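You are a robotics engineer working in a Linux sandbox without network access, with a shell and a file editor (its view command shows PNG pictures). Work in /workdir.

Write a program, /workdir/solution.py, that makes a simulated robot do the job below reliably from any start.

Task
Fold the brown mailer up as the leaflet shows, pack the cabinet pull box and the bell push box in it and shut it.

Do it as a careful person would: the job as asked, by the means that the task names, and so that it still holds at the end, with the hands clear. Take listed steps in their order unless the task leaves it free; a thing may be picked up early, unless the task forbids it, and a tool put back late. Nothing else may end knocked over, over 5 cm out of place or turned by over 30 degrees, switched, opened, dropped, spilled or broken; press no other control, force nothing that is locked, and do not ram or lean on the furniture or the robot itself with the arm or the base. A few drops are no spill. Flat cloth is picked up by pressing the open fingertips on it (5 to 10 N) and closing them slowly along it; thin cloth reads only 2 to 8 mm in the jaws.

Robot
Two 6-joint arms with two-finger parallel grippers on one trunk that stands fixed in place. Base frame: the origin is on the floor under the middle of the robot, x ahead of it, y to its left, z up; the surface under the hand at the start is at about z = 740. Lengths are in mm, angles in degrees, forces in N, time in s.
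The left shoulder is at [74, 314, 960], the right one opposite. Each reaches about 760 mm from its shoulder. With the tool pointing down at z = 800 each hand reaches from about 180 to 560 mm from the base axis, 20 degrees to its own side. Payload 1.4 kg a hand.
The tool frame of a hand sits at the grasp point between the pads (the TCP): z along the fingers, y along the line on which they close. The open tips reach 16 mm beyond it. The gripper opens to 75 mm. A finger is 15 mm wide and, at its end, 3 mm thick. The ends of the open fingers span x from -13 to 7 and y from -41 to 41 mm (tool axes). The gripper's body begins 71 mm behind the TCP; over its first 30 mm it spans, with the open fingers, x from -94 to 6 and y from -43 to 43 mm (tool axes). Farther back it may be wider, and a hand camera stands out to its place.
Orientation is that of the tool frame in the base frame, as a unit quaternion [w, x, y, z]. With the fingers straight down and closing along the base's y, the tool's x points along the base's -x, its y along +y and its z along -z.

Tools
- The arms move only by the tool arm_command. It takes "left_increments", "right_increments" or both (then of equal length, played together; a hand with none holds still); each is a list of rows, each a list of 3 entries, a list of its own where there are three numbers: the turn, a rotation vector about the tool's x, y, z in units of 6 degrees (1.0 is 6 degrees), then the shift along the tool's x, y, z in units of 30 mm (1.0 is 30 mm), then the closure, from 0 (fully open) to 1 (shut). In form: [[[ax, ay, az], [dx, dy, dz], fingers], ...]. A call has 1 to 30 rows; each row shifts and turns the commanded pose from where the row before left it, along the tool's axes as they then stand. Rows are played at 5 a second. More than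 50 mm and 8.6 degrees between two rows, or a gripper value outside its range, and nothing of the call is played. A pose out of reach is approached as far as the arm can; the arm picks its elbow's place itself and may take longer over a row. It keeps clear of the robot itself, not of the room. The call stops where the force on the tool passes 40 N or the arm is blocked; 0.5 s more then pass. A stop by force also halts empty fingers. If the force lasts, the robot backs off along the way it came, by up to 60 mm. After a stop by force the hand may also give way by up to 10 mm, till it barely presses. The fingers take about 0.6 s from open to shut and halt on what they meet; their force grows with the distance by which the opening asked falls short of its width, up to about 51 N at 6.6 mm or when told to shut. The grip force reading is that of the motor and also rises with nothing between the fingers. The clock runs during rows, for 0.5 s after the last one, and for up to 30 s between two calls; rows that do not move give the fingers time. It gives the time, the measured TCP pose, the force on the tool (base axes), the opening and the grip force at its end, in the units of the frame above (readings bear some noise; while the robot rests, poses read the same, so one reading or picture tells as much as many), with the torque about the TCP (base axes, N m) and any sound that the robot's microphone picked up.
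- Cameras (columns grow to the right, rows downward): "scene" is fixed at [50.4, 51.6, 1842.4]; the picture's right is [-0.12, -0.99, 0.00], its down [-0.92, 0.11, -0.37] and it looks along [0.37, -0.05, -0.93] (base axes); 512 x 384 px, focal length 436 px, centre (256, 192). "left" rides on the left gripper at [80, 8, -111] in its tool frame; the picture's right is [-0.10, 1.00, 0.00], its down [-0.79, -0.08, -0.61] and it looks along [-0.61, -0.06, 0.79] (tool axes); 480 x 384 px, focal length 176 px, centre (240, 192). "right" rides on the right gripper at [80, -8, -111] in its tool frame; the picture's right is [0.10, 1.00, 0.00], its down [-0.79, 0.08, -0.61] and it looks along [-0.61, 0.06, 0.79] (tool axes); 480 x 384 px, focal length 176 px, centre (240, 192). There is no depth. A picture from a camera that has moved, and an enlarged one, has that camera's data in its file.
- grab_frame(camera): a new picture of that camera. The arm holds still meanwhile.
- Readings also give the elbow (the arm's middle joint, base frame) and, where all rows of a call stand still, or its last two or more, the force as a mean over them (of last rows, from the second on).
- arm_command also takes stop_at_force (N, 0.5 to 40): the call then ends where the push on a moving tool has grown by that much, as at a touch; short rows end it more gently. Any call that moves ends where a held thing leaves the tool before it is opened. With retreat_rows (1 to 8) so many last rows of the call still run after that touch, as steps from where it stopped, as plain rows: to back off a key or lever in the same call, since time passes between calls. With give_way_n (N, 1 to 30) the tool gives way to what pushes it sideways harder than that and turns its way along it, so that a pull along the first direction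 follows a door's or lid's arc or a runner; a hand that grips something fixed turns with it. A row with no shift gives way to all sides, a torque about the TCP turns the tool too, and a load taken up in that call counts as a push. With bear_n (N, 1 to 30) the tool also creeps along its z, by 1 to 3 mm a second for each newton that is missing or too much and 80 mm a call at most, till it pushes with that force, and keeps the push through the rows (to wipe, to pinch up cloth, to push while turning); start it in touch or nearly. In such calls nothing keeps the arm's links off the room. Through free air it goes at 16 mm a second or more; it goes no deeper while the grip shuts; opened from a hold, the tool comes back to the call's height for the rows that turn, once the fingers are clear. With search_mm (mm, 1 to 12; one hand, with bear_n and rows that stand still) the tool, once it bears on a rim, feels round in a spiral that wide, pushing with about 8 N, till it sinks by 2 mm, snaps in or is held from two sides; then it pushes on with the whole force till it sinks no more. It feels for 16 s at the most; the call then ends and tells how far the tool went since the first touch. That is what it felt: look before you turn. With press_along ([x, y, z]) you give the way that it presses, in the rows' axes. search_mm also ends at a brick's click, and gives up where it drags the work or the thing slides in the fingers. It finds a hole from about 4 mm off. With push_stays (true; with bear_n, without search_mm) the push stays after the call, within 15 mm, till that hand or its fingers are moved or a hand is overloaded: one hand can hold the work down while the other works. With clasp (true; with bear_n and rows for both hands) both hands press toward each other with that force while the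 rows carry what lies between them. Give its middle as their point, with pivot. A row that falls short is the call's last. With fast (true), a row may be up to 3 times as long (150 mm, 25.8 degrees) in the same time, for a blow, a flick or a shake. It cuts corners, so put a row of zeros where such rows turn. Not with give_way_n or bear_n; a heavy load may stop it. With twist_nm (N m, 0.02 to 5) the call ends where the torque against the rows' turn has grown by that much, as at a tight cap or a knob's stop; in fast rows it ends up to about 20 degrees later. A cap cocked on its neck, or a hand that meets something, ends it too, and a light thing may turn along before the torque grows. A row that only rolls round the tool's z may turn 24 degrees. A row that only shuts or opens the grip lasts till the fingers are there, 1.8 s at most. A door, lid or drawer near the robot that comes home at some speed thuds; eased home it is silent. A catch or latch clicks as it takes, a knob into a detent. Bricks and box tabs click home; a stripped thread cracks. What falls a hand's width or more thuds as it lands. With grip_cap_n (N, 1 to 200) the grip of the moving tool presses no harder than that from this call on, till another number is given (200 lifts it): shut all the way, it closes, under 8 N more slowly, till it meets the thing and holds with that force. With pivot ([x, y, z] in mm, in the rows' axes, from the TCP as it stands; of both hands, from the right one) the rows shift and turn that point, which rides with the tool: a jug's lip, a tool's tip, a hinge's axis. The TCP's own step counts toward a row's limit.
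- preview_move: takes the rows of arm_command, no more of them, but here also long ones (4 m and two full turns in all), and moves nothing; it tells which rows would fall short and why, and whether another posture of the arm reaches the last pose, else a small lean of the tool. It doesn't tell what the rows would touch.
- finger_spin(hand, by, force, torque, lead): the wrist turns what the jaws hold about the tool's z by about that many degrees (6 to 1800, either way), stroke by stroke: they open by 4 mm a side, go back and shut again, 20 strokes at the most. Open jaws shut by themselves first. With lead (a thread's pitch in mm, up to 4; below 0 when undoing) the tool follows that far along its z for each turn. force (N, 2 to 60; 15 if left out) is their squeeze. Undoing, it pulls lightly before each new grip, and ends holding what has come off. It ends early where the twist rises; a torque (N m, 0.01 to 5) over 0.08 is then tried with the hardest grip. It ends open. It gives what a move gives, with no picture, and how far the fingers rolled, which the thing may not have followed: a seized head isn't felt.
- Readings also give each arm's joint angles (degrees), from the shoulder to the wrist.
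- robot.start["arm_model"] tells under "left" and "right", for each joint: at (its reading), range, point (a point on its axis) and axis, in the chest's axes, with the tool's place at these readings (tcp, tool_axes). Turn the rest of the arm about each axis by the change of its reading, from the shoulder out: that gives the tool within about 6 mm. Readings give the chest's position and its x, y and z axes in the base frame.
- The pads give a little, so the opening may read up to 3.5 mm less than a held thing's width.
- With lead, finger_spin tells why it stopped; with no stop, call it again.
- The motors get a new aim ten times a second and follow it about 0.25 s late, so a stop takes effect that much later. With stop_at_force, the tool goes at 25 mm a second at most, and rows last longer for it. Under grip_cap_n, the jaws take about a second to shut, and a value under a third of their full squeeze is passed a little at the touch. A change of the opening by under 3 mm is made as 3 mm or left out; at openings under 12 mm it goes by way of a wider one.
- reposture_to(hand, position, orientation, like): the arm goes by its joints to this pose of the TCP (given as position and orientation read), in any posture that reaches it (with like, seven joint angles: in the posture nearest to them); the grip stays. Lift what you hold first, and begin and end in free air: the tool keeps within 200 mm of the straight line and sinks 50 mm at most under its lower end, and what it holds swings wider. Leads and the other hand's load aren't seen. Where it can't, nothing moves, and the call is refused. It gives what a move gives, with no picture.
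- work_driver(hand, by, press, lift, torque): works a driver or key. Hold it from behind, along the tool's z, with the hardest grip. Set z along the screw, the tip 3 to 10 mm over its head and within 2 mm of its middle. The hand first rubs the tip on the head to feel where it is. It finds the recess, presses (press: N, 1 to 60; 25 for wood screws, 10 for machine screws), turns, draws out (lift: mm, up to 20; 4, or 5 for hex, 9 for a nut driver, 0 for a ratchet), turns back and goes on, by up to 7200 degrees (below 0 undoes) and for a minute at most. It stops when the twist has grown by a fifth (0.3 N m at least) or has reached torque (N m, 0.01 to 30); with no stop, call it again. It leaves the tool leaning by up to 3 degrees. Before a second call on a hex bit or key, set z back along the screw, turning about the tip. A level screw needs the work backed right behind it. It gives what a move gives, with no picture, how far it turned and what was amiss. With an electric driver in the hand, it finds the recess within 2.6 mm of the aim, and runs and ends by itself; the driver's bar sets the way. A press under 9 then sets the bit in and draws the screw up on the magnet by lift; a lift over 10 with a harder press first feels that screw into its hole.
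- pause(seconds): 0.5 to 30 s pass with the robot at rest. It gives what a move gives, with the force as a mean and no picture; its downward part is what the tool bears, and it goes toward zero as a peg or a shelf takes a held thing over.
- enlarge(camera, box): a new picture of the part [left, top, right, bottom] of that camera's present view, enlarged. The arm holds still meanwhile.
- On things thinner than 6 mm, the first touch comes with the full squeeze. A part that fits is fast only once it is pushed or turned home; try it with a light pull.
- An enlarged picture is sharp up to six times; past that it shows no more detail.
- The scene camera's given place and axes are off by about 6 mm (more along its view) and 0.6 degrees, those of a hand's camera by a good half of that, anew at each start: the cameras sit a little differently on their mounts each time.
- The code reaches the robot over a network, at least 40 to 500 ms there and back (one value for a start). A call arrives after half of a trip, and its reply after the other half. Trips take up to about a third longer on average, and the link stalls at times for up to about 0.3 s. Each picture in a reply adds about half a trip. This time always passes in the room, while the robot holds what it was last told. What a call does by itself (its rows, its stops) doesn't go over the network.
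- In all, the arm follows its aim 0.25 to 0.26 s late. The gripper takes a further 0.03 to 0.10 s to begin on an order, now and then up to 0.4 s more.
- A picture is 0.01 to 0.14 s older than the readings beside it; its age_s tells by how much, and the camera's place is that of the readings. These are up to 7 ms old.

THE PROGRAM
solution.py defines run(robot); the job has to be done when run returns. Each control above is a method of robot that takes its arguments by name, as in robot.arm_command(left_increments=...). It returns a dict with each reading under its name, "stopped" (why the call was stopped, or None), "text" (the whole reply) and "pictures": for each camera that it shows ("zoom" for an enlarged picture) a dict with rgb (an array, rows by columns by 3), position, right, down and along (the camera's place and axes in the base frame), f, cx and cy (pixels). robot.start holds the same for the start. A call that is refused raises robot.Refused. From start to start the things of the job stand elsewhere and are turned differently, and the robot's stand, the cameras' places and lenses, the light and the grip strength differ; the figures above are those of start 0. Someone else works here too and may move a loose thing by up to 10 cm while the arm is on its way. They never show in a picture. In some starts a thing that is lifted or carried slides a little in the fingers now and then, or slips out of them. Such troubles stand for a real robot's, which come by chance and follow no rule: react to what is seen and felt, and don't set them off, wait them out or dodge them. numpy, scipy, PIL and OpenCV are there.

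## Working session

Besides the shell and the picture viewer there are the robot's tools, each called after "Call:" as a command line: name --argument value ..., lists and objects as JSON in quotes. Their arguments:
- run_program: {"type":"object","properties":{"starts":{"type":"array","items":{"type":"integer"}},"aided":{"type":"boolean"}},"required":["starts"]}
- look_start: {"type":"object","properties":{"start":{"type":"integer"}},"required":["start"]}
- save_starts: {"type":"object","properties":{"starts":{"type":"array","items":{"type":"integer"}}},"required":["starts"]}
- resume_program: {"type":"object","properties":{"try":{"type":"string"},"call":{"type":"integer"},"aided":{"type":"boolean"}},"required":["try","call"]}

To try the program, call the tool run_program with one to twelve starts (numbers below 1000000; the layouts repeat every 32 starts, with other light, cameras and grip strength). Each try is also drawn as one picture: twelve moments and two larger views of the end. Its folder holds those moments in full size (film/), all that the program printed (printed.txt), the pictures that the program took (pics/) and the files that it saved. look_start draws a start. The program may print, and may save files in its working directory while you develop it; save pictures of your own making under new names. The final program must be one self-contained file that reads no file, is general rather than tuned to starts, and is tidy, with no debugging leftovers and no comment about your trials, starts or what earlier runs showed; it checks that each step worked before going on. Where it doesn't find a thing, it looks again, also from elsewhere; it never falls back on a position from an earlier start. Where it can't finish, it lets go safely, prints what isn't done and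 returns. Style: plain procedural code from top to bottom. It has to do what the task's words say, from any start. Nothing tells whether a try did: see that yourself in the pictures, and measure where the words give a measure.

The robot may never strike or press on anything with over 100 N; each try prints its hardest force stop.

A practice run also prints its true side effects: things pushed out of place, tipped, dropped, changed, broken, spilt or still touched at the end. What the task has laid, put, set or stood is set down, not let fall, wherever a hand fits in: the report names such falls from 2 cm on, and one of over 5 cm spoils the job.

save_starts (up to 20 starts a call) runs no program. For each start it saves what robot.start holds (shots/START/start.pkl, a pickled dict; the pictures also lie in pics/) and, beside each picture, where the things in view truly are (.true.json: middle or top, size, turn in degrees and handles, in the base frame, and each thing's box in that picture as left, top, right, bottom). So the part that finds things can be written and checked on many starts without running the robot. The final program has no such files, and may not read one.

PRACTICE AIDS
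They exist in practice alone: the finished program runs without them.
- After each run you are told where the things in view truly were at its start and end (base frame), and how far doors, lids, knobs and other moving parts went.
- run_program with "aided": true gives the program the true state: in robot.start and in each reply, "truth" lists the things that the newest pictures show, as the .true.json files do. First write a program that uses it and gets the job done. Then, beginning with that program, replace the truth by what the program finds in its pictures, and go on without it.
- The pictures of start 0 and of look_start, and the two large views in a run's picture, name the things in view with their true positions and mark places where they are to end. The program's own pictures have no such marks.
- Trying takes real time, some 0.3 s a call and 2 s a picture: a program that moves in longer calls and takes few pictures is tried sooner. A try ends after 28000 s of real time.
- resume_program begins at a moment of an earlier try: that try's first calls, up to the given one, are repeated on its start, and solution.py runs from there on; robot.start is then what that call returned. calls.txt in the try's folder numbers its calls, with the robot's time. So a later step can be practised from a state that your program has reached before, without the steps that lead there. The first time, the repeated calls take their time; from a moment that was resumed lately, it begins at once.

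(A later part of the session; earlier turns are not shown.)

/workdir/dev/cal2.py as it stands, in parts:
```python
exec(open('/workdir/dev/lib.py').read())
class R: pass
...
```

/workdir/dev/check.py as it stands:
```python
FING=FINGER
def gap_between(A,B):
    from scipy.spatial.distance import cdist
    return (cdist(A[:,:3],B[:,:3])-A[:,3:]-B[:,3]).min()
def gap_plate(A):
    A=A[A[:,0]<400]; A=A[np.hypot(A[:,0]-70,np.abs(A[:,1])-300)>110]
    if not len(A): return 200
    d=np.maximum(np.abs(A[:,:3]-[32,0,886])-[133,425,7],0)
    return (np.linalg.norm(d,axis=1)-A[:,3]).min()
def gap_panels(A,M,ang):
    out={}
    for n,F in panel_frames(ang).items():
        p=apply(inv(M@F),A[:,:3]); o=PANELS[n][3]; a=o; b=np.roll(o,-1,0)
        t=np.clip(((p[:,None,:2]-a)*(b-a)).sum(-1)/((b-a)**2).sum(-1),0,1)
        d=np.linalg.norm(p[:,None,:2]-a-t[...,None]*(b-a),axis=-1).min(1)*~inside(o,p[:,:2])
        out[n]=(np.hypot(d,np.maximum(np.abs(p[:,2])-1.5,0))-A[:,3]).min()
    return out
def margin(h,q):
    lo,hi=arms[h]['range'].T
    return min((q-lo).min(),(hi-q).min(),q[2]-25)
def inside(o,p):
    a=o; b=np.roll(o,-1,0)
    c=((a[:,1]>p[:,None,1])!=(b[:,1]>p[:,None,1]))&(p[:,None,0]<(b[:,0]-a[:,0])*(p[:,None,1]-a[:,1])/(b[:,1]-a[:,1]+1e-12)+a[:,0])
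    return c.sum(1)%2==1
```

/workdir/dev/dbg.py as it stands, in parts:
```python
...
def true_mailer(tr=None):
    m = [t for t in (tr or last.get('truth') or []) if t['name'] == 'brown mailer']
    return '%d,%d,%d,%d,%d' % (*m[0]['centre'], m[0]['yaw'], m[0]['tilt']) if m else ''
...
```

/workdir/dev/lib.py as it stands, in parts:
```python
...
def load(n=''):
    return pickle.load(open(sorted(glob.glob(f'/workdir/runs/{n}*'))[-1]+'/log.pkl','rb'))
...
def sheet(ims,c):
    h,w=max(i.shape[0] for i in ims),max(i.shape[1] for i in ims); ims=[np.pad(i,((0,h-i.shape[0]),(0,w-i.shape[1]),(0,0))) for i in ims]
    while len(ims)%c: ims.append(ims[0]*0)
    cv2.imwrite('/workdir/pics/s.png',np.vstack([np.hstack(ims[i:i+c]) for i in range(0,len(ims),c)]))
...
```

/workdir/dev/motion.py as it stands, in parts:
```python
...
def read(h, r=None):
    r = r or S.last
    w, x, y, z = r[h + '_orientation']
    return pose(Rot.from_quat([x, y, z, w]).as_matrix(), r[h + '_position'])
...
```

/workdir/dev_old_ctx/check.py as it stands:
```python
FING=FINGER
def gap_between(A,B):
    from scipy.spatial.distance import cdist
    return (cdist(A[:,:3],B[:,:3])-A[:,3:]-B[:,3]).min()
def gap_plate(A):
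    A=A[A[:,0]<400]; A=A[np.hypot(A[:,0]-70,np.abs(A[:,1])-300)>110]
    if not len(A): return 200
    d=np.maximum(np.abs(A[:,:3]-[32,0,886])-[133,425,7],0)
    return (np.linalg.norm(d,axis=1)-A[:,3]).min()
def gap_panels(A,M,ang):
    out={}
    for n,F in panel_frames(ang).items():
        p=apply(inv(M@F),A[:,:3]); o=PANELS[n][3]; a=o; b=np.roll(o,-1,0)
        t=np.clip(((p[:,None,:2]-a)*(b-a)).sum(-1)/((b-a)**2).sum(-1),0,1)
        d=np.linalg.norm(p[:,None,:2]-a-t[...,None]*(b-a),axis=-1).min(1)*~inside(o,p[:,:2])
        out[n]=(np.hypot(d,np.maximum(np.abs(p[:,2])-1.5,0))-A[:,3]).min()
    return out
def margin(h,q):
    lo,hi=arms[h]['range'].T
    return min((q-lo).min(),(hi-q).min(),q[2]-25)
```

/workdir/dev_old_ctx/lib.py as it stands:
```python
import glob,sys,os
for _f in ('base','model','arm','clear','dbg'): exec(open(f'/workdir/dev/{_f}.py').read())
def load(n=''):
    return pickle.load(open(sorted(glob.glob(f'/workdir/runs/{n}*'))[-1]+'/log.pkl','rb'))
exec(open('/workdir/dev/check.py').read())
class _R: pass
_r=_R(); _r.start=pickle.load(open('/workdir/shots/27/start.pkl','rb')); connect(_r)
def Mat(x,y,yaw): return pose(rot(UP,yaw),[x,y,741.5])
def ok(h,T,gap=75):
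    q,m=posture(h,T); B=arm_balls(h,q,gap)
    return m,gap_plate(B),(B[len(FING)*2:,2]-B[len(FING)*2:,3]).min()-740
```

```bash
cd /workdir; for s in 44 49 40 56; do echo "== $s"; sed -n '/roll the right side in/,$p' runs/057_start$s/trace.txt | grep -v "head pan" | cut -c1-150 | head -20; done
```

```text
== 44
[roll the right side in @467 t=852 cpu=33]
   glance right 194 284 [4.9 0.4]
    . pinch r tip=56,-66,41 err=1,0,-0 F=-2,0,3 g=2 434,6,742,-90,0 back=57 front=84.0 LBE=98 LFE=99 LO=31 RBE=96 RO=31
    . lean r tip=56,-64,40 err=1,-1,-2 F=-4,-2,13 g=2 434,6,742,-90,0 back=57 front=87.2 LBE=98 LFE=99 LO=31 RBE=96 RO=31
look #89 0.85 435,13,-90 back=57 front=87.0 LBE=98 LFE=98 LO=31 LW=-3 RBE=96 RFE=92 RO=31
    . pinch l tip=-91,47,46 err=-2,1,1 F=0,-0,-0 g=2 435,5,742,-90,0 back=57 front=87.2 LBE=98 LFE=99 LO=31 LW=-4 RBE=96
    . upright l tip=-97,18,29 err=-2,-6,-2 F=4,-3,4 g=2 437,3,742,-86,0 back=87.4 front=87.2 LBE=86 LFE=99 LO=31 LW=-4 RBE=96
    . roll [37.  2.  2.] r tip=192,-23,74 err=-2,-1,2 F=4,-2,-4 g=31 437,3,742,-86,0 back=87.4 front=87.2 LBE=86 LFE=99 LO=31 LW=-4 RO=43
    . roll [62.  4.  3.] r tip=149,-25,107 err=-2,-3,2 F=3,-3,-2 g=49 435,4,742,-86,0 back=87.9 LBE=86 LFE=99 LO=31 LW=-4 RI=3 RO=67 RT=4
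    . roll [80.  5.  4.] r tip=111,-26,115 err=-3,-4,2 F=3,-2,-1 g=65 424,11,742,-93,0 LFE=99 LO=31 LW=-4 RBE=96 RI=4 RO=80 RT=4
    . roll [90. 14.  9.] r tip=80,-32,105 err=-5,-10,-5 F=0,-3,3 g=73 414,20,742,-100,0 back=87.5 LBE=100 LFE=99 LO=31 LW=-4 RBE=96 RI=5 RT=6
    . roll [90. 42.  8.] r tip=73,-25,92 err=7,-3,-7 F=-4,-7,5 g=73 412,26,742,-101,0 back=87.6 LBE=102 LFE=99 LO=31 LW=-4 RBE=96 RI=8 RT=11 RW=-5
    . roll [90. 72.  8.] r tip=64,-15,84 err=9,7,5 F=-6,-9,8 g=73 414,31,742,-99,0 back=87.6 LBE=102 LFE=99 LO=31 LW=-4 RBE=96 RFE=94 RI=11 RT=25 RW=-
    . roll [89. 97. 14.] r tip=56,-8,65 err=2,14,9 F=-1,-2,3 g=58 417,33,741,-98,0 back=87.6 LBE=101 LFE=99 LO=31 RBE=96 RI=9 RW=-8
    . roll [88. 98. 38.] r tip=51,-7,59 err=-9,15,21 F=-5,-2,10 g=44 417,33,742,-98,0 back=87.6 LBE=101 LFE=99 LO=31 RBE=96 RI=20 RT=97 RW=-4
  >> stopped in row 5 (right hand): the held thing left the tool; the commanded pose is now the measured one
    . roll [87. 97. 56.] r tip=65,5,46 err=-4,27,18 F=-4,-4,5 g=34 425,26,741,-92,0 back=87.5 LBE=96 LFE=99 LO=31 RI=63 RT=98
  >> stopped in row 4 (right hand): the held thing left the tool; the commanded pose is now the measured one
    . roll [87. 95. 68.] r tip=65,-3,38 err=-12,19,11 F=-1,-0,3 g=26 434,17,741,-87,0 front=87.2 LFE=99 LO=31 LW=-4 RI=58 RT=97
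    . squeeze r tip=88,-8,21 err=-7,10,8 F=4,4,3 g=9 434,15,742,-87,0 front=87.1 LFE=99 LO=31 LW=-4 RI=109 RT=71
== 49
[roll the right side in @478 t=895 cpu=36]
    . pinch l tip=-89,44,45 err=-0,-2,-1 F=-2,1,-0 g=2 429,18,742,-89,0 back=57 front=85.7 LBE=99 LFE=98 LO=31 LW=-3 RBE=98 RFE=100
    . upright l tip=-95,21,28 err=-0,-4,-4 F=2,-0,8 g=2 429,18,742,-89,0 back=87.6 front=85.7 LFE=98 LO=31 LW=-3 RBE=98 RFE=100
    . roll [38.  2.  2.] r tip=190,-20,77 err=-3,2,3 F=3,-3,-3 g=31 429,18,742,-89,0 back=87.7 front=85.7 LFE=98 LO=31 LW=-3 RFE=100 RO=42
    . roll [62.  4.  3.] r tip=149,-22,106 err=-2,-0,1 F=4,-2,-2 g=49 427,19,742,-90,0 back=87.8 LFE=98 LO=31 LW=-3 RFE=100 RI=3 RO=64 RT=3
    . roll [80.  5.  4.] r tip=112,-23,114 err=-2,-1,1 F=2,-2,1 g=64 423,22,742,-93,0 LFE=98 LO=31 LW=-3 RBE=98 RFE=100 RI=4 RO=80 RT=4
    . roll [90. 14.  9.] r tip=81,-28,105 err=-4,-6,-4 F=1,-3,3 g=71 412,31,742,-100,0 back=87.8 LBE=100 LFE=98 LO=31 LW=-3 RBE=98 RFE=100 RI=4 RT=5
    . roll [90. 42.  8.] r tip=74,-22,92 err=8,0,-7 F=-4,-7,6 g=74 412,35,742,-100,0 back=87.9 LBE=101 LFE=98 LO=31 LW=-3 RBE=98 RFE=100 RI=9 RT=12 RW
    . roll [90. 72.  8.] r tip=65,-11,86 err=10,11,7 F=-6,-10,9 g=74 415,40,742,-98,0 back=87.9 LBE=101 LFE=98 LO=31 LW=-3 RBE=100 RFE=100 RI=12 RT=26
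    . roll [89. 97. 14.] r tip=58,-3,66 err=4,19,10 F=-0,-2,4 g=58 417,42,741,-97,0 back=88.0 LBE=101 LFE=98 LO=31 RBE=101 RFE=100 RI=10 RW=-8
    . roll [88. 98. 38.] r tip=51,-2,59 err=-9,20,21 F=-5,-2,8 g=45 417,42,741,-97,0 back=88.0 LBE=101 LFE=98 LO=31 RBE=99 RFE=98 RI=25 RW=-3
  >> stopped in row 5 (right hand): the held thing left the tool; the commanded pose is now the measured one
    . roll [87. 97. 56.] r tip=64,-9,35 err=-5,13,7 F=-3,-0,2 g=35 425,34,741,-92,0 back=87.9 LBE=95 LFE=98 LO=31 LW=-3 RI=68
    . roll [87. 95. 68.] r tip=61,-10,36 err=-16,12,9 F=-3,-2,1 g=26 424,33,741,-92,0 back=87.8 LBE=95 LFE=98 LO=31 LW=-3 RI=64
  >> heard: click, click
  >> stopped in row 5 (right hand): the held thing left the tool; the commanded pose is now the measured one
    . squeeze r tip=85,-10,19 err=-10,8,6 F=3,6,-0 g=9 425,29,741,-91,0 back=87.8 LFE=98 LO=31 LW=-3 RI=99 RT=81
    . seat r tip=98,-15,67 err=3,-7,-4 F=1,1,16 g=5 425,29,741,-91,0 LFE=98 LO=31 LW=-3
look #90 0.78 428,24,-93 back=88.4 front=88.8 LBE=96 LFE=98 LO=30 LW=-3 RBE=90 RFE=90 RI=90 RO=89 RT=87
[roll the left side in @532 t=988 cpu=39]
== 40
[roll the right side in @447 t=816 cpu=33]
   glance right 180 249 [4.7 0.4]
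    . pinch r tip=56,-65,41 err=1,-0,-1 F=3,2,-1 g=2 433,-5,742,-91,0 back=57 front=86.7 LBE=96 LFE=99 LO=32 RBE=98 RFE=98 RO=31
    . lean r tip=59,-61,40 err=4,2,-2 F=-0,1,14 g=2 439,43,742,-108,0 back=58 front=86.1 LBE=96 LFE=99 LO=31 RBE=98 RFE=98 RO=31
look #86 0.79 435,52,-107 back=58 front=86.5 LBE=97 LFE=98 LO=31 LW=-4 RBE=98 RFE=98 RO=31
    . pinch l tip=-91,46,45 err=0,1,-0 F=5,-1,1 g=2 439,43,742,-109,0 back=58 front=86.3 LBE=97 LFE=99 LO=31 LW=-3 RBE=98 RFE=98
    . upright l tip=-96,21,29 err=-1,-3,-2 F=2,-1,9 g=2 439,43,742,-109,0 back=87.5 front=86.3 LFE=99 LO=31 LW=-3 RBE=98 RFE=98
    . roll [37.  2.  2.] r tip=193,-21,79 err=-1,1,6 F=-1,-1,-4 g=31 439,43,742,-109,0 back=87.7 front=86.3 LFE=99 LO=31 LW=-3 RFE=98 RO=42
    . roll [62.  4.  3.] r tip=148,-20,111 err=-2,2,5 F=-1,-2,-4 g=49 439,43,742,-109,0 back=87.7 LFE=99 LO=31 LW=-3 RFE=98 RI=3 RO=65 RT=4
    . roll [80.  5.  4.] r tip=112,-22,115 err=-2,-0,3 F=-3,-3,1 g=64 439,43,742,-109,0 LFE=99 LO=31 LW=-3 RBE=98 RFE=98 RI=4 RO=81 RT=5
    . roll [90. 14.  9.] r tip=84,-25,106 err=-1,-3,-4 F=-4,-3,3 g=71 435,49,742,-112,0 LBE=94 LFE=98 LO=31 LW=-3 RBE=98 RFE=98 RI=7 RT=8
    . roll [90. 42.  8.] r tip=74,-23,89 err=8,-1,-9 F=-6,-7,4 g=74 430,65,742,-119,0 back=87.7 LBE=101 LFE=98 LO=31 LW=-3 RBE=98 RFE=98 RI=8 RT=11 RW
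    . roll [90. 72.  8.] r tip=67,-21,71 err=12,1,-8 F=-8,-10,8 g=74 435,79,741,-118,0 back=87.7 LBE=104 LFE=98 LO=31 LW=-3 RBE=101 RFE=98 RT=3 RW=-5
    . roll [89. 97. 14.] r tip=92,-23,26 err=38,-1,-29 F=-4,-7,2 g=57 439,83,742,-116,0 back=87.8 LBE=104 LFE=98 LO=31 LW=-3 RBE=98 RFE=98 RO=69
    . roll [88. 98. 38.] r tip=115,-24,11 err=55,-2,-26 F=-6,-11,4 g=44 439,85,742,-117,0 back=87.8 LBE=104 LFE=98 LO=31 LW=-3 RBE=98 RFE=98 RO=68
    . roll [87. 97. 56.] r tip=129,-22,13 err=59,0,-15 F=-7,-15,5 g=32 441,91,742,-116,0 back=87.7 LBE=105 LFE=98 LO=31 LW=-3 RBE=98 RFE=98 RO=68
    . roll [87. 95. 68.] r tip=131,-22,18 err=54,0,-8 F=-8,-17,3 g=25 444,102,742,-116,0 back=87.8 front=86.3 LBE=107 LFE=98 LO=31 LW=-3 RBE=98 RO=68
    . squeeze r tip=140,-9,12 err=45,9,-1 F=1,-6,3 g=0 444,103,742,-115,0 back=87.8 front=86.3 LBE=108 LFE=98 LO=31 LW=-3 RBE=98 RO=69
   HITCH the right side won't close
look #89 0.23 465,171,-126 back=79 front=61 LBE=102 LFE=114 LO=28 LW=164 lid=-3 RBE=89 RFE=41 RO=43 RW=-4  ## TRUE 458,159,741,-124,0 d=15 front:86 RF
== 56
[roll the right side in @487 t=993 cpu=37]
    . pinch l tip=-93,44,47 err=1,-1,1 F=-3,3,0 g=2 436,6,742,-89,0 back=57 front=86.8 LFE=95 LO=32 LW=-4 RBE=98 RFE=97
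    . upright l tip=-93,20,29 err=1,-5,-2 F=1,-1,8 g=2 436,5,742,-89,0 back=87.1 front=86.8 LFE=95 LO=32 LW=-4 RBE=98 RFE=97
    . roll [37.  2.  2.] r tip=191,-22,74 err=-4,0,2 F=3,-1,-2 g=31 436,5,742,-89,0 back=87.6 front=86.8 LFE=95 LO=32 LW=-4 RFE=97 RO=41
    . roll [62.  4.  3.] r tip=148,-25,105 err=-3,-3,-0 F=5,-3,-3 g=48 435,6,742,-90,0 back=87.6 LFE=95 LO=32 LW=-4 RFE=97 RI=3 RO=64 RT=4
    . roll [80.  5.  4.] r tip=111,-25,113 err=-3,-3,-0 F=4,-2,-2 g=64 433,7,742,-91,0 LFE=95 LO=32 LW=-4 RBE=98 RFE=97 RI=4 RO=81 RT=5
    . roll [90. 14.  9.] r tip=80,-30,106 err=-4,-8,-4 F=1,-2,2 g=73 421,16,742,-98,0 back=87.7 LBE=98 LFE=95 LO=32 RBE=98 RFE=97 RI=4 RT=6
    . roll [90. 42.  8.] r tip=73,-21,93 err=6,1,-6 F=-1,-8,4 g=73 419,23,742,-100,0 back=87.8 LBE=100 LFE=95 LO=32 LW=-4 RBE=98 RFE=97 RI=8 RT=11 RW=
    . roll [90. 72.  8.] r tip=68,-21,70 err=13,1,-8 F=-6,-9,6 g=73 421,37,742,-100,0 back=88.1 LBE=104 LFE=95 LO=32 LW=-4 RBE=98 RFE=97 RW=-6
    . roll [89. 97. 14.] r tip=89,-13,39 err=35,9,-17 F=-2,-9,1 g=57 424,41,742,-99,0 back=88.2 LBE=104 LFE=95 LO=31 LW=-4 RBE=98 RFE=97 RO=71
    . roll [88. 98. 38.] r tip=106,-8,30 err=46,14,-8 F=-5,-14,6 g=44 425,47,742,-99,0 back=88.3 LBE=105 LFE=95 LO=31 LW=-4 RBE=98 RFE=97 RO=70
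    . roll [87. 97. 56.] r tip=115,-5,27 err=46,17,-1 F=-5,-15,5 g=32 426,54,742,-99,0 back=88.5 front=86.8 LBE=107 LFE=95 LO=31 LW=-4 RBE=98 RO=69
    . roll [87. 95. 68.] r tip=119,-5,30 err=42,17,4 F=-4,-18,5 g=26 427,67,742,-100,0 back=88.7 front=86.8 LBE=110 LFE=95 LO=31 LW=-4 RBE=98 RO=67
    . squeeze r tip=102,-16,9 err=7,2,-4 F=3,1,-2 g=0 411,68,742,-110,0 back=88.6 front=86.7 LBE=117 LFE=95 LO=31 LW=-4 RBE=98 RI=3 RO=81 RT=3
   HITCH the right side won't close
look #89 0.61 396,107,-116 back=71 front=87.0 LBE=92 LFE=96 LI=3 LO=29 LW=-5 RBE=97 RFE=94 RO=47  ## TRUE 400,109,741,-115,0 d=1 RW:-47
[roll the right side in @522 t=1060 cpu=52]
    . pinch l tip=-55,-63,44 err=-0,1,2 F=5,-1,-0 g=3 402,107,742,-116,0 back=70 front=86.6 LFE=95 LO=30 LW=-4 RBE=98 RFE=96 RO=48
    . lean l tip=-60,-63,42 err=-5,1,0 F=-1,0,14 g=3 439,16,742,-90,0 back=67 front=86.3 LFE=95 LO=30 LW=-4 RBE=98 RFE=96 RO=47
look #92 0.69 435,16,-90 back=67 front=86.6 LBE=92 LFE=96 LO=29 LW=-4 RBE=98 RFE=95 RO=45  ## TRUE 440,16,741,-90,0 d=1 RW:-47
```

```bash
cd /workdir; grep -B3 -A1 "blocked\|passed its limit" runs/056_start19/trace.txt runs/057_start40/trace.txt runs/057_start56/trace.txt runs/057_start62/trace.txt -h | grep -v "head pan" | cut -c1-170 | head -50; echo; for s in 44 49; do sed -n '/pack the cabinet/,$p' runs/057_start$s/trace.txt | cut -c1-140 | grep -v "^look\|cabi true" | head -16; done; cut -c1-200 runs/057_start51/trace.txt | grep -v "head pan"
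```

```text
    . pinch l tip=-91,46,44 err=-1,0,-1 F=4,-2,1 g=2 430,46,742,-108,0 back=58 LBE=97 LFE=100 LO=32 LW=-4 RBE=99 RFE=97
  >> stopped in row 14 (left hand): the arm was blocked; the commanded pose is now the measured one
   HITCH stopped in row 14 (left hand): the arm was blocked; the commanded pose is now the measured one
--
    . pinch l tip=-93,35,39 err=-0,1,-0 F=0,0,4 g=2 420,54,742,-111,0 back=73 LFE=99 LO=32 LW=-4 RBE=99 RFE=97
  >> stopped in row 8 (left hand): the arm was blocked; the commanded pose is now the measured one
   HITCH stopped in row 8 (left hand): the arm was blocked; the commanded pose is now the measured one
--
    . pressed r tip=52,-8,20 err=2,6,3 F=-3,-3,17 g=0 424,170,741,-51,0 front=161.0 LFE=-78 RFE=-78
look #62 0.87 417,181,-49 front=95.1 LFE=-44 LW=19 RFE=-43
[raise the back wall @216 t=428 cpu=23]
  >> stopped in row 7 (right hand): the arm was blocked (hand on something outside); the commanded pose is now the measured one
   HITCH stopped in row 7 (right hand): the arm was blocked (hand on something outside); the commanded pose is now the measured one
look #65 0.87 417,177,-49 front=95.1 LFE=-44 LW=19 RFE=-43
--
    . squeeze r tip=75,-9,66 err=-20,9,53 F=-7,-1,21 g=6 444,68,741,-110,0 back=88.2 LBE=95 LFE=98 LO=27 LW=-3 RI=131 RT=33 RW=-17
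    . draw 6 r tip=95,-20,64 err=-0,-2,44 F=-4,-1,29 g=7 444,68,741,-110,0 back=88.2 LBE=95 LFE=98 LO=27 LW=-3 RI=127 RT=41 RW=-17
    . draw 11 r tip=98,-21,59 err=3,-3,39 F=-5,-2,32 g=7 444,68,741,-110,0 back=88.2 LBE=95 LFE=98 LO=27 LW=-3 RI=127 RT=41 RW=-17
  >> stopped in row 4 (right hand): the arm was blocked; the commanded pose is now the measured one
   HITCH stopped in row 4 (right hand): the arm was blocked; the commanded pose is now the measured one
look #115 0.77 440,85,-109 back=75 front=86.4 LBE=96 LFE=98 LO=27 LW=-4 RBE=87 RFE=90 RI=72 RO=50 RT=29 RW=-17
--
look #65 0.89 446,137,-43 front=86.9 LFE=-15 LW=18 RFE=-12
[raise the back wall @252 t=546 cpu=26]
   glance right 176 185 [9.8 0.2]
  >> stopped in row 4 (right hand): the arm was blocked (hand on something outside); the commanded pose is now the measured one
   HITCH stopped in row 4 (right hand): the arm was blocked (hand on something outside); the commanded pose is now the measured one
look #68 0.91 449,138,-43 front=83.2 LFE=-14 LW=18 RFE=-12
--
look #56 0.96 411,132,-57 LW=19
[raise the front wall @170 t=347 cpu=21]
    . touch l tip=-26,-95,2 err=-2,0,3 F=1,2,17 g=75 407,129,742,-58,0 
  >> stopped in row 1 (left hand): the force on the tool passed its limit at 40 N (the readings are from after the stop); the commanded pose is now the measured one
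   HITCH stopped in row 1 (left hand): the force on the tool passed its limit at 40 N (the readings are from after the stop); the commanded pose is now the measured one
look #59 0.96 434,145,-58 LW=19

[pack the cabinet pull box @697 t=1242 cpu=44]
   item cabinet pull box [377. 523. 750.] 0.52 1
    bell true [418.   2. 753.] -94.0 0 in box [  7. -25.  12.] err [-3.  1.  0.] 1
    bell true [418.   2. 753.] -94.0 0 in box [  7. -25.  12.] err [-3.  1.  0.] 1
    . load l tip=-511,-78,7 err=-0,0,-1 F=2,1,4 g=44 441,1,741,-92,0 RW=17
    . load l tip=6,2,105 err=2,-3,-4 F=-4,6,-2 g=44 441,1,741,-92,0 lid=-4 RW=17
    . down l tip=7,28,25 err=3,-4,6 F=-1,2,7 g=44 441,0,744,-91,2 lid=-4
    bell true [411.   2. 753.] -89.0 0 in box [  7. -32.  12.] err [-1.  1.  0.] 1
[make room for the flap @725 t=1299 cpu=46]
    . slid r tip=0,3,24 err=-1,6,3 F=-8,-3,6 g=3 514,0,755,-93,13 
    bell true [453.  -4. 753.] -95.0 0 in box [ 6.  8. 12.] err [-3.  2.  0.] 0
[make room for the flap @742 t=1328 cpu=48]
    . slid r tip=6,-2,23 err=3,1,2 F=-8,-4,5 g=0 502,-9,741,-97,0 
    bell true [478.  -2. 753.] -98.0 0 in box [ 1. -2. 12.] err [-3. -1.  0.] 0
[make room for the flap @758 t=1355 cpu=49]
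   glance right 112 161 [6.  0.9]
[pack the cabinet pull box @631 t=1167 cpu=45]
   item cabinet pull box [377. 522. 750.] 0.5 1
    bell true [400.   6. 753.] -93.0 0 in box [  6. -31.  12.] err [-4.  1.  0.] 0
    bell true [400.   6. 753.] -93.0 0 in box [  6. -31.  12.] err [-4.  1.  0.] 0
    . load l tip=-508,-58,6 err=0,1,-2 F=1,1,3 g=44 431,18,741,-90,0 
    . load l tip=6,2,105 err=2,-3,-4 F=-5,5,-2 g=44 431,18,741,-90,0 
    . down l tip=4,31,25 err=-0,-1,7 F=-2,2,5 g=44 430,17,742,-90,0 
    bell true [401.   5. 753.] -94.0 0 in box [  7. -30.  12.] err [-2. -0.  0.] 0
[make room for the flap @656 t=1224 cpu=47]
    . slid r tip=3,2,26 err=-2,5,5 F=-7,-3,7 g=3 501,24,755,-90,13 
    bell true [444.   3. 753.] -92.0 0 in box [ 6. 12. 12.] err [-1.  1.  0.] 1
[make room for the flap @672 t=1252 cpu=49]
    . slid r tip=6,-2,24 err=2,1,3 F=-8,-4,6 g=1 505,17,741,-89,0 
    bell true [472.   5. 753.] -92.0 0 in box [ 3. -6. 12.] err [-2.  2.  0.] 0
[make room for the flap @689 t=1283 cpu=51]
    . slid r tip=3,1,23 err=-1,4,2 F=-8,-4,5 g=0 534,21,741,-89,0 
   leaflet [ 678. -446.] -74 0.92
   calibration [2, 4] [0.3 0.2 0.8 0.7 0.5 0.5] [array([ 0.5, -0.6,  1.2,  0.7,  1.6, -0.7]), array([-0.2,  0.2,  0.4,  0.1, -0.9,  0.7])]
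   leaflet [ 678. -446.] -74 0.92
   calibration [2, 4] [0.4 0.2 0.8 0.7 0.5 0.5] [array([ 0.4, -0.6,  1.2,  0.8,  1.5, -0.6]), array([-0.1,  0.2,  0.3,  0.2, -0.9,  0.6])]
   leaflet [ 678. -445.] -74 0.91
   calibration [2, 4] [0.4 0.2 0.8 0.7 0.5 0.5] [array([ 0.5, -0.6,  1.4,  0.8,  1.7, -0.6]), array([-0.1,  0.2,  0.4,  0.1, -0.9,  0.7])]
UNFINISHED the flat mailer can't be made out
```

```bash
cd /workdir; cat sheet.py dev/lib.py; sed -n '/lift the wing/,/raise the back wall/p' runs/057_start62/trace.txt | grep -v "head pan" | cut -c1-150 | head -12;  sed -n '/lift the wing/,/square the/p' runs/057_start56/trace.txt | grep -v "head pan" | cut -c1-150 | head -60
```

```text
import sys,glob,numpy as np,cv2
# usage: sheet.py run|last cols [scale] [ids or a:b]
d=sorted(glob.glob('/workdir/runs/*'))[-1] if sys.argv[1]=='last' else sorted(glob.glob(f'/workdir/runs/{sys.argv[1]}*'))[-1]
c=int(sys.argv[2]); sc=float(sys.argv[3]) if len(sys.argv)>3 else 1
fs=[f for f in sorted(glob.glob(d+'/pics/*.png'),key=lambda f:int(f.split('/')[-1].split('_')[0])) if '/000_' not in f]
sel=sys.argv[4:]
if sel and sel[0].isalpha():
    fs=[f for f in fs if sel[0] in f.split('/')[-1]]; sel=sel[1:]
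if sel:
    if ':' in sel[0]: fs=eval('fs['+sel[0]+']')
    else: fs=[f for f in fs if str(int(f.split('/')[-1].split('_')[0])) in sel]
ims=[]
for f in fs:
    im=cv2.imread(f); t=np.zeros((384,512,3),np.uint8); t[:im.shape[0],:im.shape[1]]=im[:384,:512]
    t=cv2.resize(t,None,fx=sc,fy=sc,interpolation=cv2.INTER_AREA)
    cv2.putText(t,f.split('/')[-1][:-4],(2,14),0,0.5,(0,255,255),1); ims.append(t)
while len(ims)%c: ims.append(ims[0]*0)
cv2.imwrite('/workdir/pics/s.png',np.vstack([np.hstack(ims[i:i+c]) for i in range(0,len(ims),c)]))
print(d,len(fs))
import glob,sys,os
NO_TRACE=1
for _f in ('base','model','arm','clear','sight','dbg'): exec(open(f'/workdir/dev/{_f}.py').read())
def load(n=''):
    return pickle.load(open(sorted(glob.glob(f'/workdir/runs/{n}*'))[-1]+'/log.pkl','rb'))
exec(open('/workdir/dev/check.py').read())
class _R: pass
_r=_R(); _r.start=pickle.load(open('/workdir/shots/27/start.pkl','rb')); connect(_r)
def Mat(x,y,yaw): return pose(rot(UP,yaw),[x,y,741.5])
def ok(h,T,gap=75):
    q,m=posture(h,T); B=arm_balls(h,q,gap)
    return m,gap_plate(B),(B[len(FING)*2:,2]-B[len(FING)*2:,3]).min()-740

def replay(e):
    last.update(e['state']); return make_view(e['cam'],e['pic'])
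def overlay(view,pic,M,ang,scale=1):
    im=cv2.resize(pic['rgb'][...,::-1].copy(),None,fx=scale,fy=scale); e=match_edges(view,panel_poses(M,ang),4)
    for uv,o,s,w in zip(e['uv'],e['outer'],e['strength']*np.exp(-(e['off']/4)**2),e['weight']):
        if w>0: cv2.circle(im,tuple(np.round((uv+.5)*scale-.5).astype(int).tolist()),1,((0,255,0) if o else (255,255,0)) if s>.4 else (0,0,255),-1)
    return im
def sheet(ims,c):
    h,w=max(i.shape[0] for i in ims),max(i.shape[1] for i in ims); ims=[np.pad(i,((0,h-i.shape[0]),(0,w-i.shape[1]),(0,0))) for i in ims]
    while len(ims)%c: ims.append(ims[0]*0)
    cv2.imwrite('/workdir/pics/s.png',np.vstack([np.hstack(ims[i:i+c]) for i in range(0,len(ims),c)]))
def shot(s):
    import json
    st=pickle.load(open(f'/workdir/shots/{s}/start.pkl','rb')); T={}
    for f in glob.glob(f'/workdir/shots/{s}/pics/*.true.json'):
        for t in json.load(open(f))['things']: T[t['name']]=t
    return st,T
[lift the wing @151 t=304 cpu=21]
    . touch l tip=-117,194,3 err=-2,-0,2 F=1,-0,10 g=69 406,133,742,-58,0 
    . edge l tip=-125,189,-3 err=-10,-5,-2 F=-0,-1,20 g=58 405,135,742,-58,0 
    . prised l tip=-107,193,22 err=-4,-2,-4 F=-4,4,17 g=53 405,135,742,-58,0 LW=48
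look #56 0.96 411,132,-57 LW=19
[raise the front wall @170 t=347 cpu=21]
    . touch l tip=-26,-95,2 err=-2,0,3 F=1,2,17 g=75 407,129,742,-58,0 
  >> stopped in row 1 (left hand): the force on the tool passed its limit at 40 N (the readings are from after the stop); the commanded pose is now th
   HITCH stopped in row 1 (left hand): the force on the tool passed its limit at 40 N (the readings are from after the stop); the commanded pose is no
look #59 0.96 434,145,-58 LW=19
[raise the front wall @190 t=383 cpu=22]
    . touch l tip=-23,-95,2 err=2,0,3 F=1,0,12 g=74 429,142,742,-59,0 
[lift the wing @138 t=292 cpu=21]
    . touch l tip=-118,190,1 err=-3,-5,0 F=2,-1,10 g=69 421,114,742,-57,0 
    . edge l tip=-126,184,-5 err=-11,-10,-4 F=1,-2,19 g=56 421,116,742,-57,0 
    . prised l tip=-107,188,19 err=-4,-7,-7 F=-4,4,16 g=53 421,116,742,-57,0 LW=47
look #53 0.96 416,116,-57 LW=18
[raise the front wall @157 t=336 cpu=22]
    . touch l tip=-17,-95,4 err=8,1,6 F=-0,3,15 g=75 422,116,742,-57,0 
    . edge l tip=-19,-109,-0 err=6,-14,2 F=-2,3,26 g=37 422,116,742,-57,0 
   HITCH the edge of the front was missed
look #56 0.96 419,117,-57 LW=18
[raise the front wall @177 t=377 cpu=23]
   glance left 102 105 [4. 0.]
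    . touch l tip=-26,-96,2 err=-1,-1,4 F=0,1,13 g=74 425,117,742,-57,0 
    . edge l tip=-28,-101,-0 err=-4,-6,2 F=0,2,23 g=68 424,116,742,-57,0 
    . prised l tip=-27,-75,13 err=-2,8,-15 F=-3,0,13 g=38 426,117,742,-57,0 front=11
look #59 0.96 421,118,-57 front=11 LW=18
[raise the front wall @196 t=419 cpu=23]
   glance left 115 118 [4.8 0. ]
   !! route right -4 106 25
    . under r tip=65,-131,0 err=-0,-14,-1 F=-10,-16,13 g=0 427,117,741,-57,0 front=9 LW=18
    . 25 r tip=66,-130,5 err=4,-17,-14 F=-5,-8,-3 g=0 427,117,741,-57,0 front=11 LW=18
    . 45 r tip=65,-123,13 err=7,-21,-21 F=-6,-11,-3 g=0 428,121,741,-56,0 front=18 LW=18
    . 65 r tip=66,-110,16 err=12,-24,-25 F=-8,-11,-1 g=0 435,132,741,-53,0 front=19 LW=18
    . 90 r tip=71,-86,27 err=21,-19,-14 F=-11,-16,5 g=0 445,143,741,-49,0 front=31
    . 115 r tip=73,-93,11 err=23,-45,-29 F=-14,-15,5 g=0 445,143,741,-49,0 front=16
    . 140 r tip=73,-96,-0 err=23,-67,-34 F=-13,-16,8 g=0 446,143,741,-48,0 front=5
    . pressed r tip=72,-98,-4 err=22,-84,-21 F=-5,-13,23 g=0 446,143,741,-48,0 front=4
look #62 0.96 438,131,-48 front=13 LW=18
[raise the front wall @224 t=483 cpu=25]
    . under r tip=69,-128,-1 err=4,-11,-2 F=-9,-14,11 g=0 443,131,741,-48,0 front=12 LW=18
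    . 25 r tip=70,-127,3 err=8,-14,-16 F=-5,-8,-2 g=0 443,131,741,-48,0 front=13 LW=18
    . 45 r tip=71,-112,20 err=13,-10,-14 F=-5,-10,-2 g=0 446,136,741,-46,0 front=29 LW=18
    . 65 r tip=72,-73,44 err=18,13,4 F=-5,-6,2 g=0 450,141,741,-43,0 front=66
    . 90 r tip=60,-44,49 err=10,22,8 F=-8,-6,2 g=0 450,141,741,-43,0 front=99.7
    . 115 r tip=58,-35,42 err=8,13,1 F=-10,-7,3 g=0 450,141,741,-43,0 front=112.6
    . 140 r tip=57,-20,31 err=7,9,-2 F=-9,-7,3 g=0 450,141,741,-43,0 front=134.4
    . pressed r tip=55,-15,19 err=5,-1,2 F=-2,-3,16 g=0 450,141,741,-43,0 front=147.9 LFE=-31 RFE=-31
look #65 0.89 446,137,-43 front=86.9 LFE=-15 LW=18 RFE=-12
[raise the back wall @252 t=546 cpu=26]
   glance right 176 185 [9.8 0.2]
  >> stopped in row 4 (right hand): the arm was blocked (hand on something outside); the commanded pose is now the measured one
   HITCH stopped in row 4 (right hand): the arm was blocked (hand on something outside); the commanded pose is now the measured one
look #68 0.91 449,138,-43 front=83.2 LFE=-14 LW=18 RFE=-12
[raise the back wall @269 t=575 cpu=27]
   glance right 196 216 [6.2 0.1]
    . pinch l tip=-112,188,9 err=-1,-4,-5 F=-6,-3,3 g=2 453,140,741,-42,0 front=82.1 LFE=-15 LW=29 RFE=-12
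    . upright l tip=-115,58,127 err=-2,4,-4 F=3,2,-3 g=2 451,139,741,-41,0 back=87.8 front=82.1 LW=-8 lid=6 RFE=-12
   !! out of reach right [527.  12. 843.] 27 [ 23.  84.   5.  78.  49. -12.]
    . over l tip=-105,-42,84 err=4,-2,1 F=-1,1,8 g=2 450,127,741,-46,0 back=140.7 front=80.1 LBE=-9 LFE=-15 LW=-33 lid=7 RFE=-13
look #71 0.79 451,137,-41 back=74 front=80 LFE=-14 LW=-3 RFE=-14
[square the mailer up @302 t=649 cpu=29]
```

```bash
cd /workdir; sed -n '650,675p' runs/057_start49/calls.txt | cut -c1-200; sed -n '214,226p' runs/057_start40/calls.txt | cut -c1-200; python3 - <<'P'
exec(open('/workdir/dev/lib.py').read())
L=load('057_start49')['log']
ims=[]
for i,e in enumerate(L):
    if 648<=e['n']<=680:
        print(i,e['n'],e['cam'],true_mailer(e['state']['truth'])); im=cv2.imdecode(e['png'],1); cv2.putText(im,str(e['n']),(2,14),0,.6,(0,255,255),1); ims.append(im)
sheet(ims[:8],4)
P
grep -h "\. under" runs/05[67]*/trace.txt | cut -c1-75
```

```text
650 1207.1 s arm_command
651 1212.4 s arm_command
652 1218.8 s arm_command
653 1219.0 s grab_frame
654 1223.6 s arm_command
655 1223.8 s enlarge
656 1224.1 s enlarge
657 1227.9 s arm_command
658 1230.5 s arm_command
659 1230.7 s grab_frame
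660 1232.7 s arm_command
661 1234.3 s arm_command
662 1235.4 s arm_command
663 1236.5 s arm_command
664 1238.0 s arm_command
665 1240.5 s arm_command
666 1241.8 s arm_command
667 1243.9 s arm_command
668 1247.5 s arm_command
669 1247.7 s grab_frame
670 1252.3 s arm_command
671 1252.4 s enlarge
672 1252.7 s enlarge
673 1257.7 s arm_command
674 1260.8 s arm_command
675 1261.0 s grab_frame
214 428.0 s arm_command
215 428.1 s enlarge
216 428.2 s enlarge
217 431.4 s arm_command
218 434.2 s arm_command
219 434.2 s grab_frame
220 436.3 s arm_command
221 437.3 s arm_command
222 439.9 s arm_command
223 440.6 s reposture_to
224 441.4 s reposture_to
225 442.2 s arm_command
226 443.4 s arm_command
106 653 right 432,15,741,-90,0
107 655 left 432,15,741,-90,0
108 656 right 432,15,741,-90,0
109 659 right 432,15,741,-90,0
110 669 right 478,15,741,-89,0
111 671 left 478,15,741,-89,0
112 672 right 478,15,741,-89,0
113 675 right 478,15,741,-89,0
    . under r tip=66,-119,1 err=1,-2,0 F=-2,-3,3 g=0 410,113,741,-53,0 fron
    . under r tip=222,-31,-2 err=4,-1,-3 F=2,-5,-3 g=0 428,17,757,-88,13 ba
    . under l tip=-221,-33,-2 err=-3,-3,-3 F=3,4,-2 g=0 428,16,757,-88,13 b
    . under r tip=67,-121,-0 err=2,-4,-1 F=-3,-3,5 g=0 422,103,741,-53,0 fr
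    . under r tip=220,-37,1 err=2,-7,-0 F=-0,-2,3 g=0 431,54,756,-107,13 ba
    . under l tip=-223,-29,-1 err=-5,1,-2 F=5,6,-3 g=0 429,1,756,-91,12 bac
    . under r tip=64,-121,-0 err=-1,-4,-1 F=-2,-2,-0 g=0 410,108,741,-57,0 
    . under r tip=219,-34,-2 err=1,-4,-3 F=3,-6,-3 g=0 426,8,756,-89,13 bac
    . under l tip=-221,-30,-2 err=-3,-0,-3 F=3,6,-2 g=0 425,5,756,-89,12 ba
    . under r tip=64,-124,0 err=-1,-7,-1 F=-8,-9,9 g=0 408,124,741,-55,0 fr
    . under r tip=222,-32,-1 err=4,-2,-2 F=4,-5,-2 g=0 424,7,757,-89,13 bac
    . under l tip=-221,-37,-0 err=-3,-7,-1 F=4,5,-2 g=0 422,5,756,-89,13 ba
    . under r tip=65,-120,-1 err=-0,-3,-2 F=-4,-3,-2 g=0 406,102,741,-59,0 
    . under r tip=220,-36,-2 err=2,-6,-3 F=4,-4,-3 g=0 420,7,757,-90,12 bac
    . under l tip=-222,-33,-2 err=-4,-3,-3 F=3,4,-2 g=0 420,2,757,-90,14 ba
    . under r tip=65,-126,0 err=0,-9,-1 F=-8,-10,8 g=0 424,170,741,-51,0 fr
    . under r tip=221,-34,-0 err=3,-4,-1 F=-0,-4,3 g=0 436,53,757,-109,13 b
    . under l tip=-222,-34,1 err=-4,-4,0 F=4,6,-1 g=0 430,-3,757,-92,13 bac
    . under r tip=65,-126,-0 err=-0,-9,-1 F=-8,-10,9 g=0 419,96,741,-53,0 f
    . under r tip=220,-35,-2 err=2,-5,-3 F=3,-4,-3 g=0 427,10,756,-90,12 ba
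    . under l tip=-221,-34,-0 err=-3,-4,-1 F=4,5,-2 g=0 427,6,758,-91,15 ba
    . under r tip=67,-121,0 err=2,-4,-1 F=-6,-8,7 g=0 415,111,741,-53,0 fro
    . under r tip=221,-31,0 err=3,-1,-1 F=4,-4,-4 g=0 424,18,758,-89,14 bac
    . under l tip=-220,-34,-1 err=-2,-4,-2 F=4,4,-2 g=0 425,15,756,-90,14 b
    . under r tip=65,-131,0 err=-0,-14,-1 F=-10,-16,13 g=0 427,117,741,-57,
    . under r tip=69,-128,-1 err=4,-11,-2 F=-9,-14,11 g=0 443,131,741,-48,0
    . under r tip=220,-32,0 err=2,-2,-1 F=5,-4,-4 g=0 441,17,756,-90,13 bac
    . under l tip=-222,-33,-1 err=-4,-3,-2 F=4,5,-1 g=0 434,9,756,-90,12 ba
    . under r tip=65,-121,-0 err=-0,-4,-1 F=-6,-6,7 g=0 430,142,741,-58,0 f
    . under r tip=220,-33,-1 err=2,-3,-2 F=3,-6,-2 g=0 413,9,757,-89,14 bac
    . under l tip=-220,-33,-1 err=-2,-3,-2 F=4,5,-2 g=0 413,4,757,-89,14 ba
    . under r tip=65,-125,-3 err=-0,-8,-4 F=-7,-8,7 g=0 420,111,741,-57,0 f
    . under r tip=222,-34,-1 err=4,-4,-2 F=0,-4,2 g=0 417,62,759,-106,15 ba
    . under l tip=-219,-35,-2 err=-1,-5,-3 F=3,4,-3 g=0 414,8,758,-90,15 ba
```

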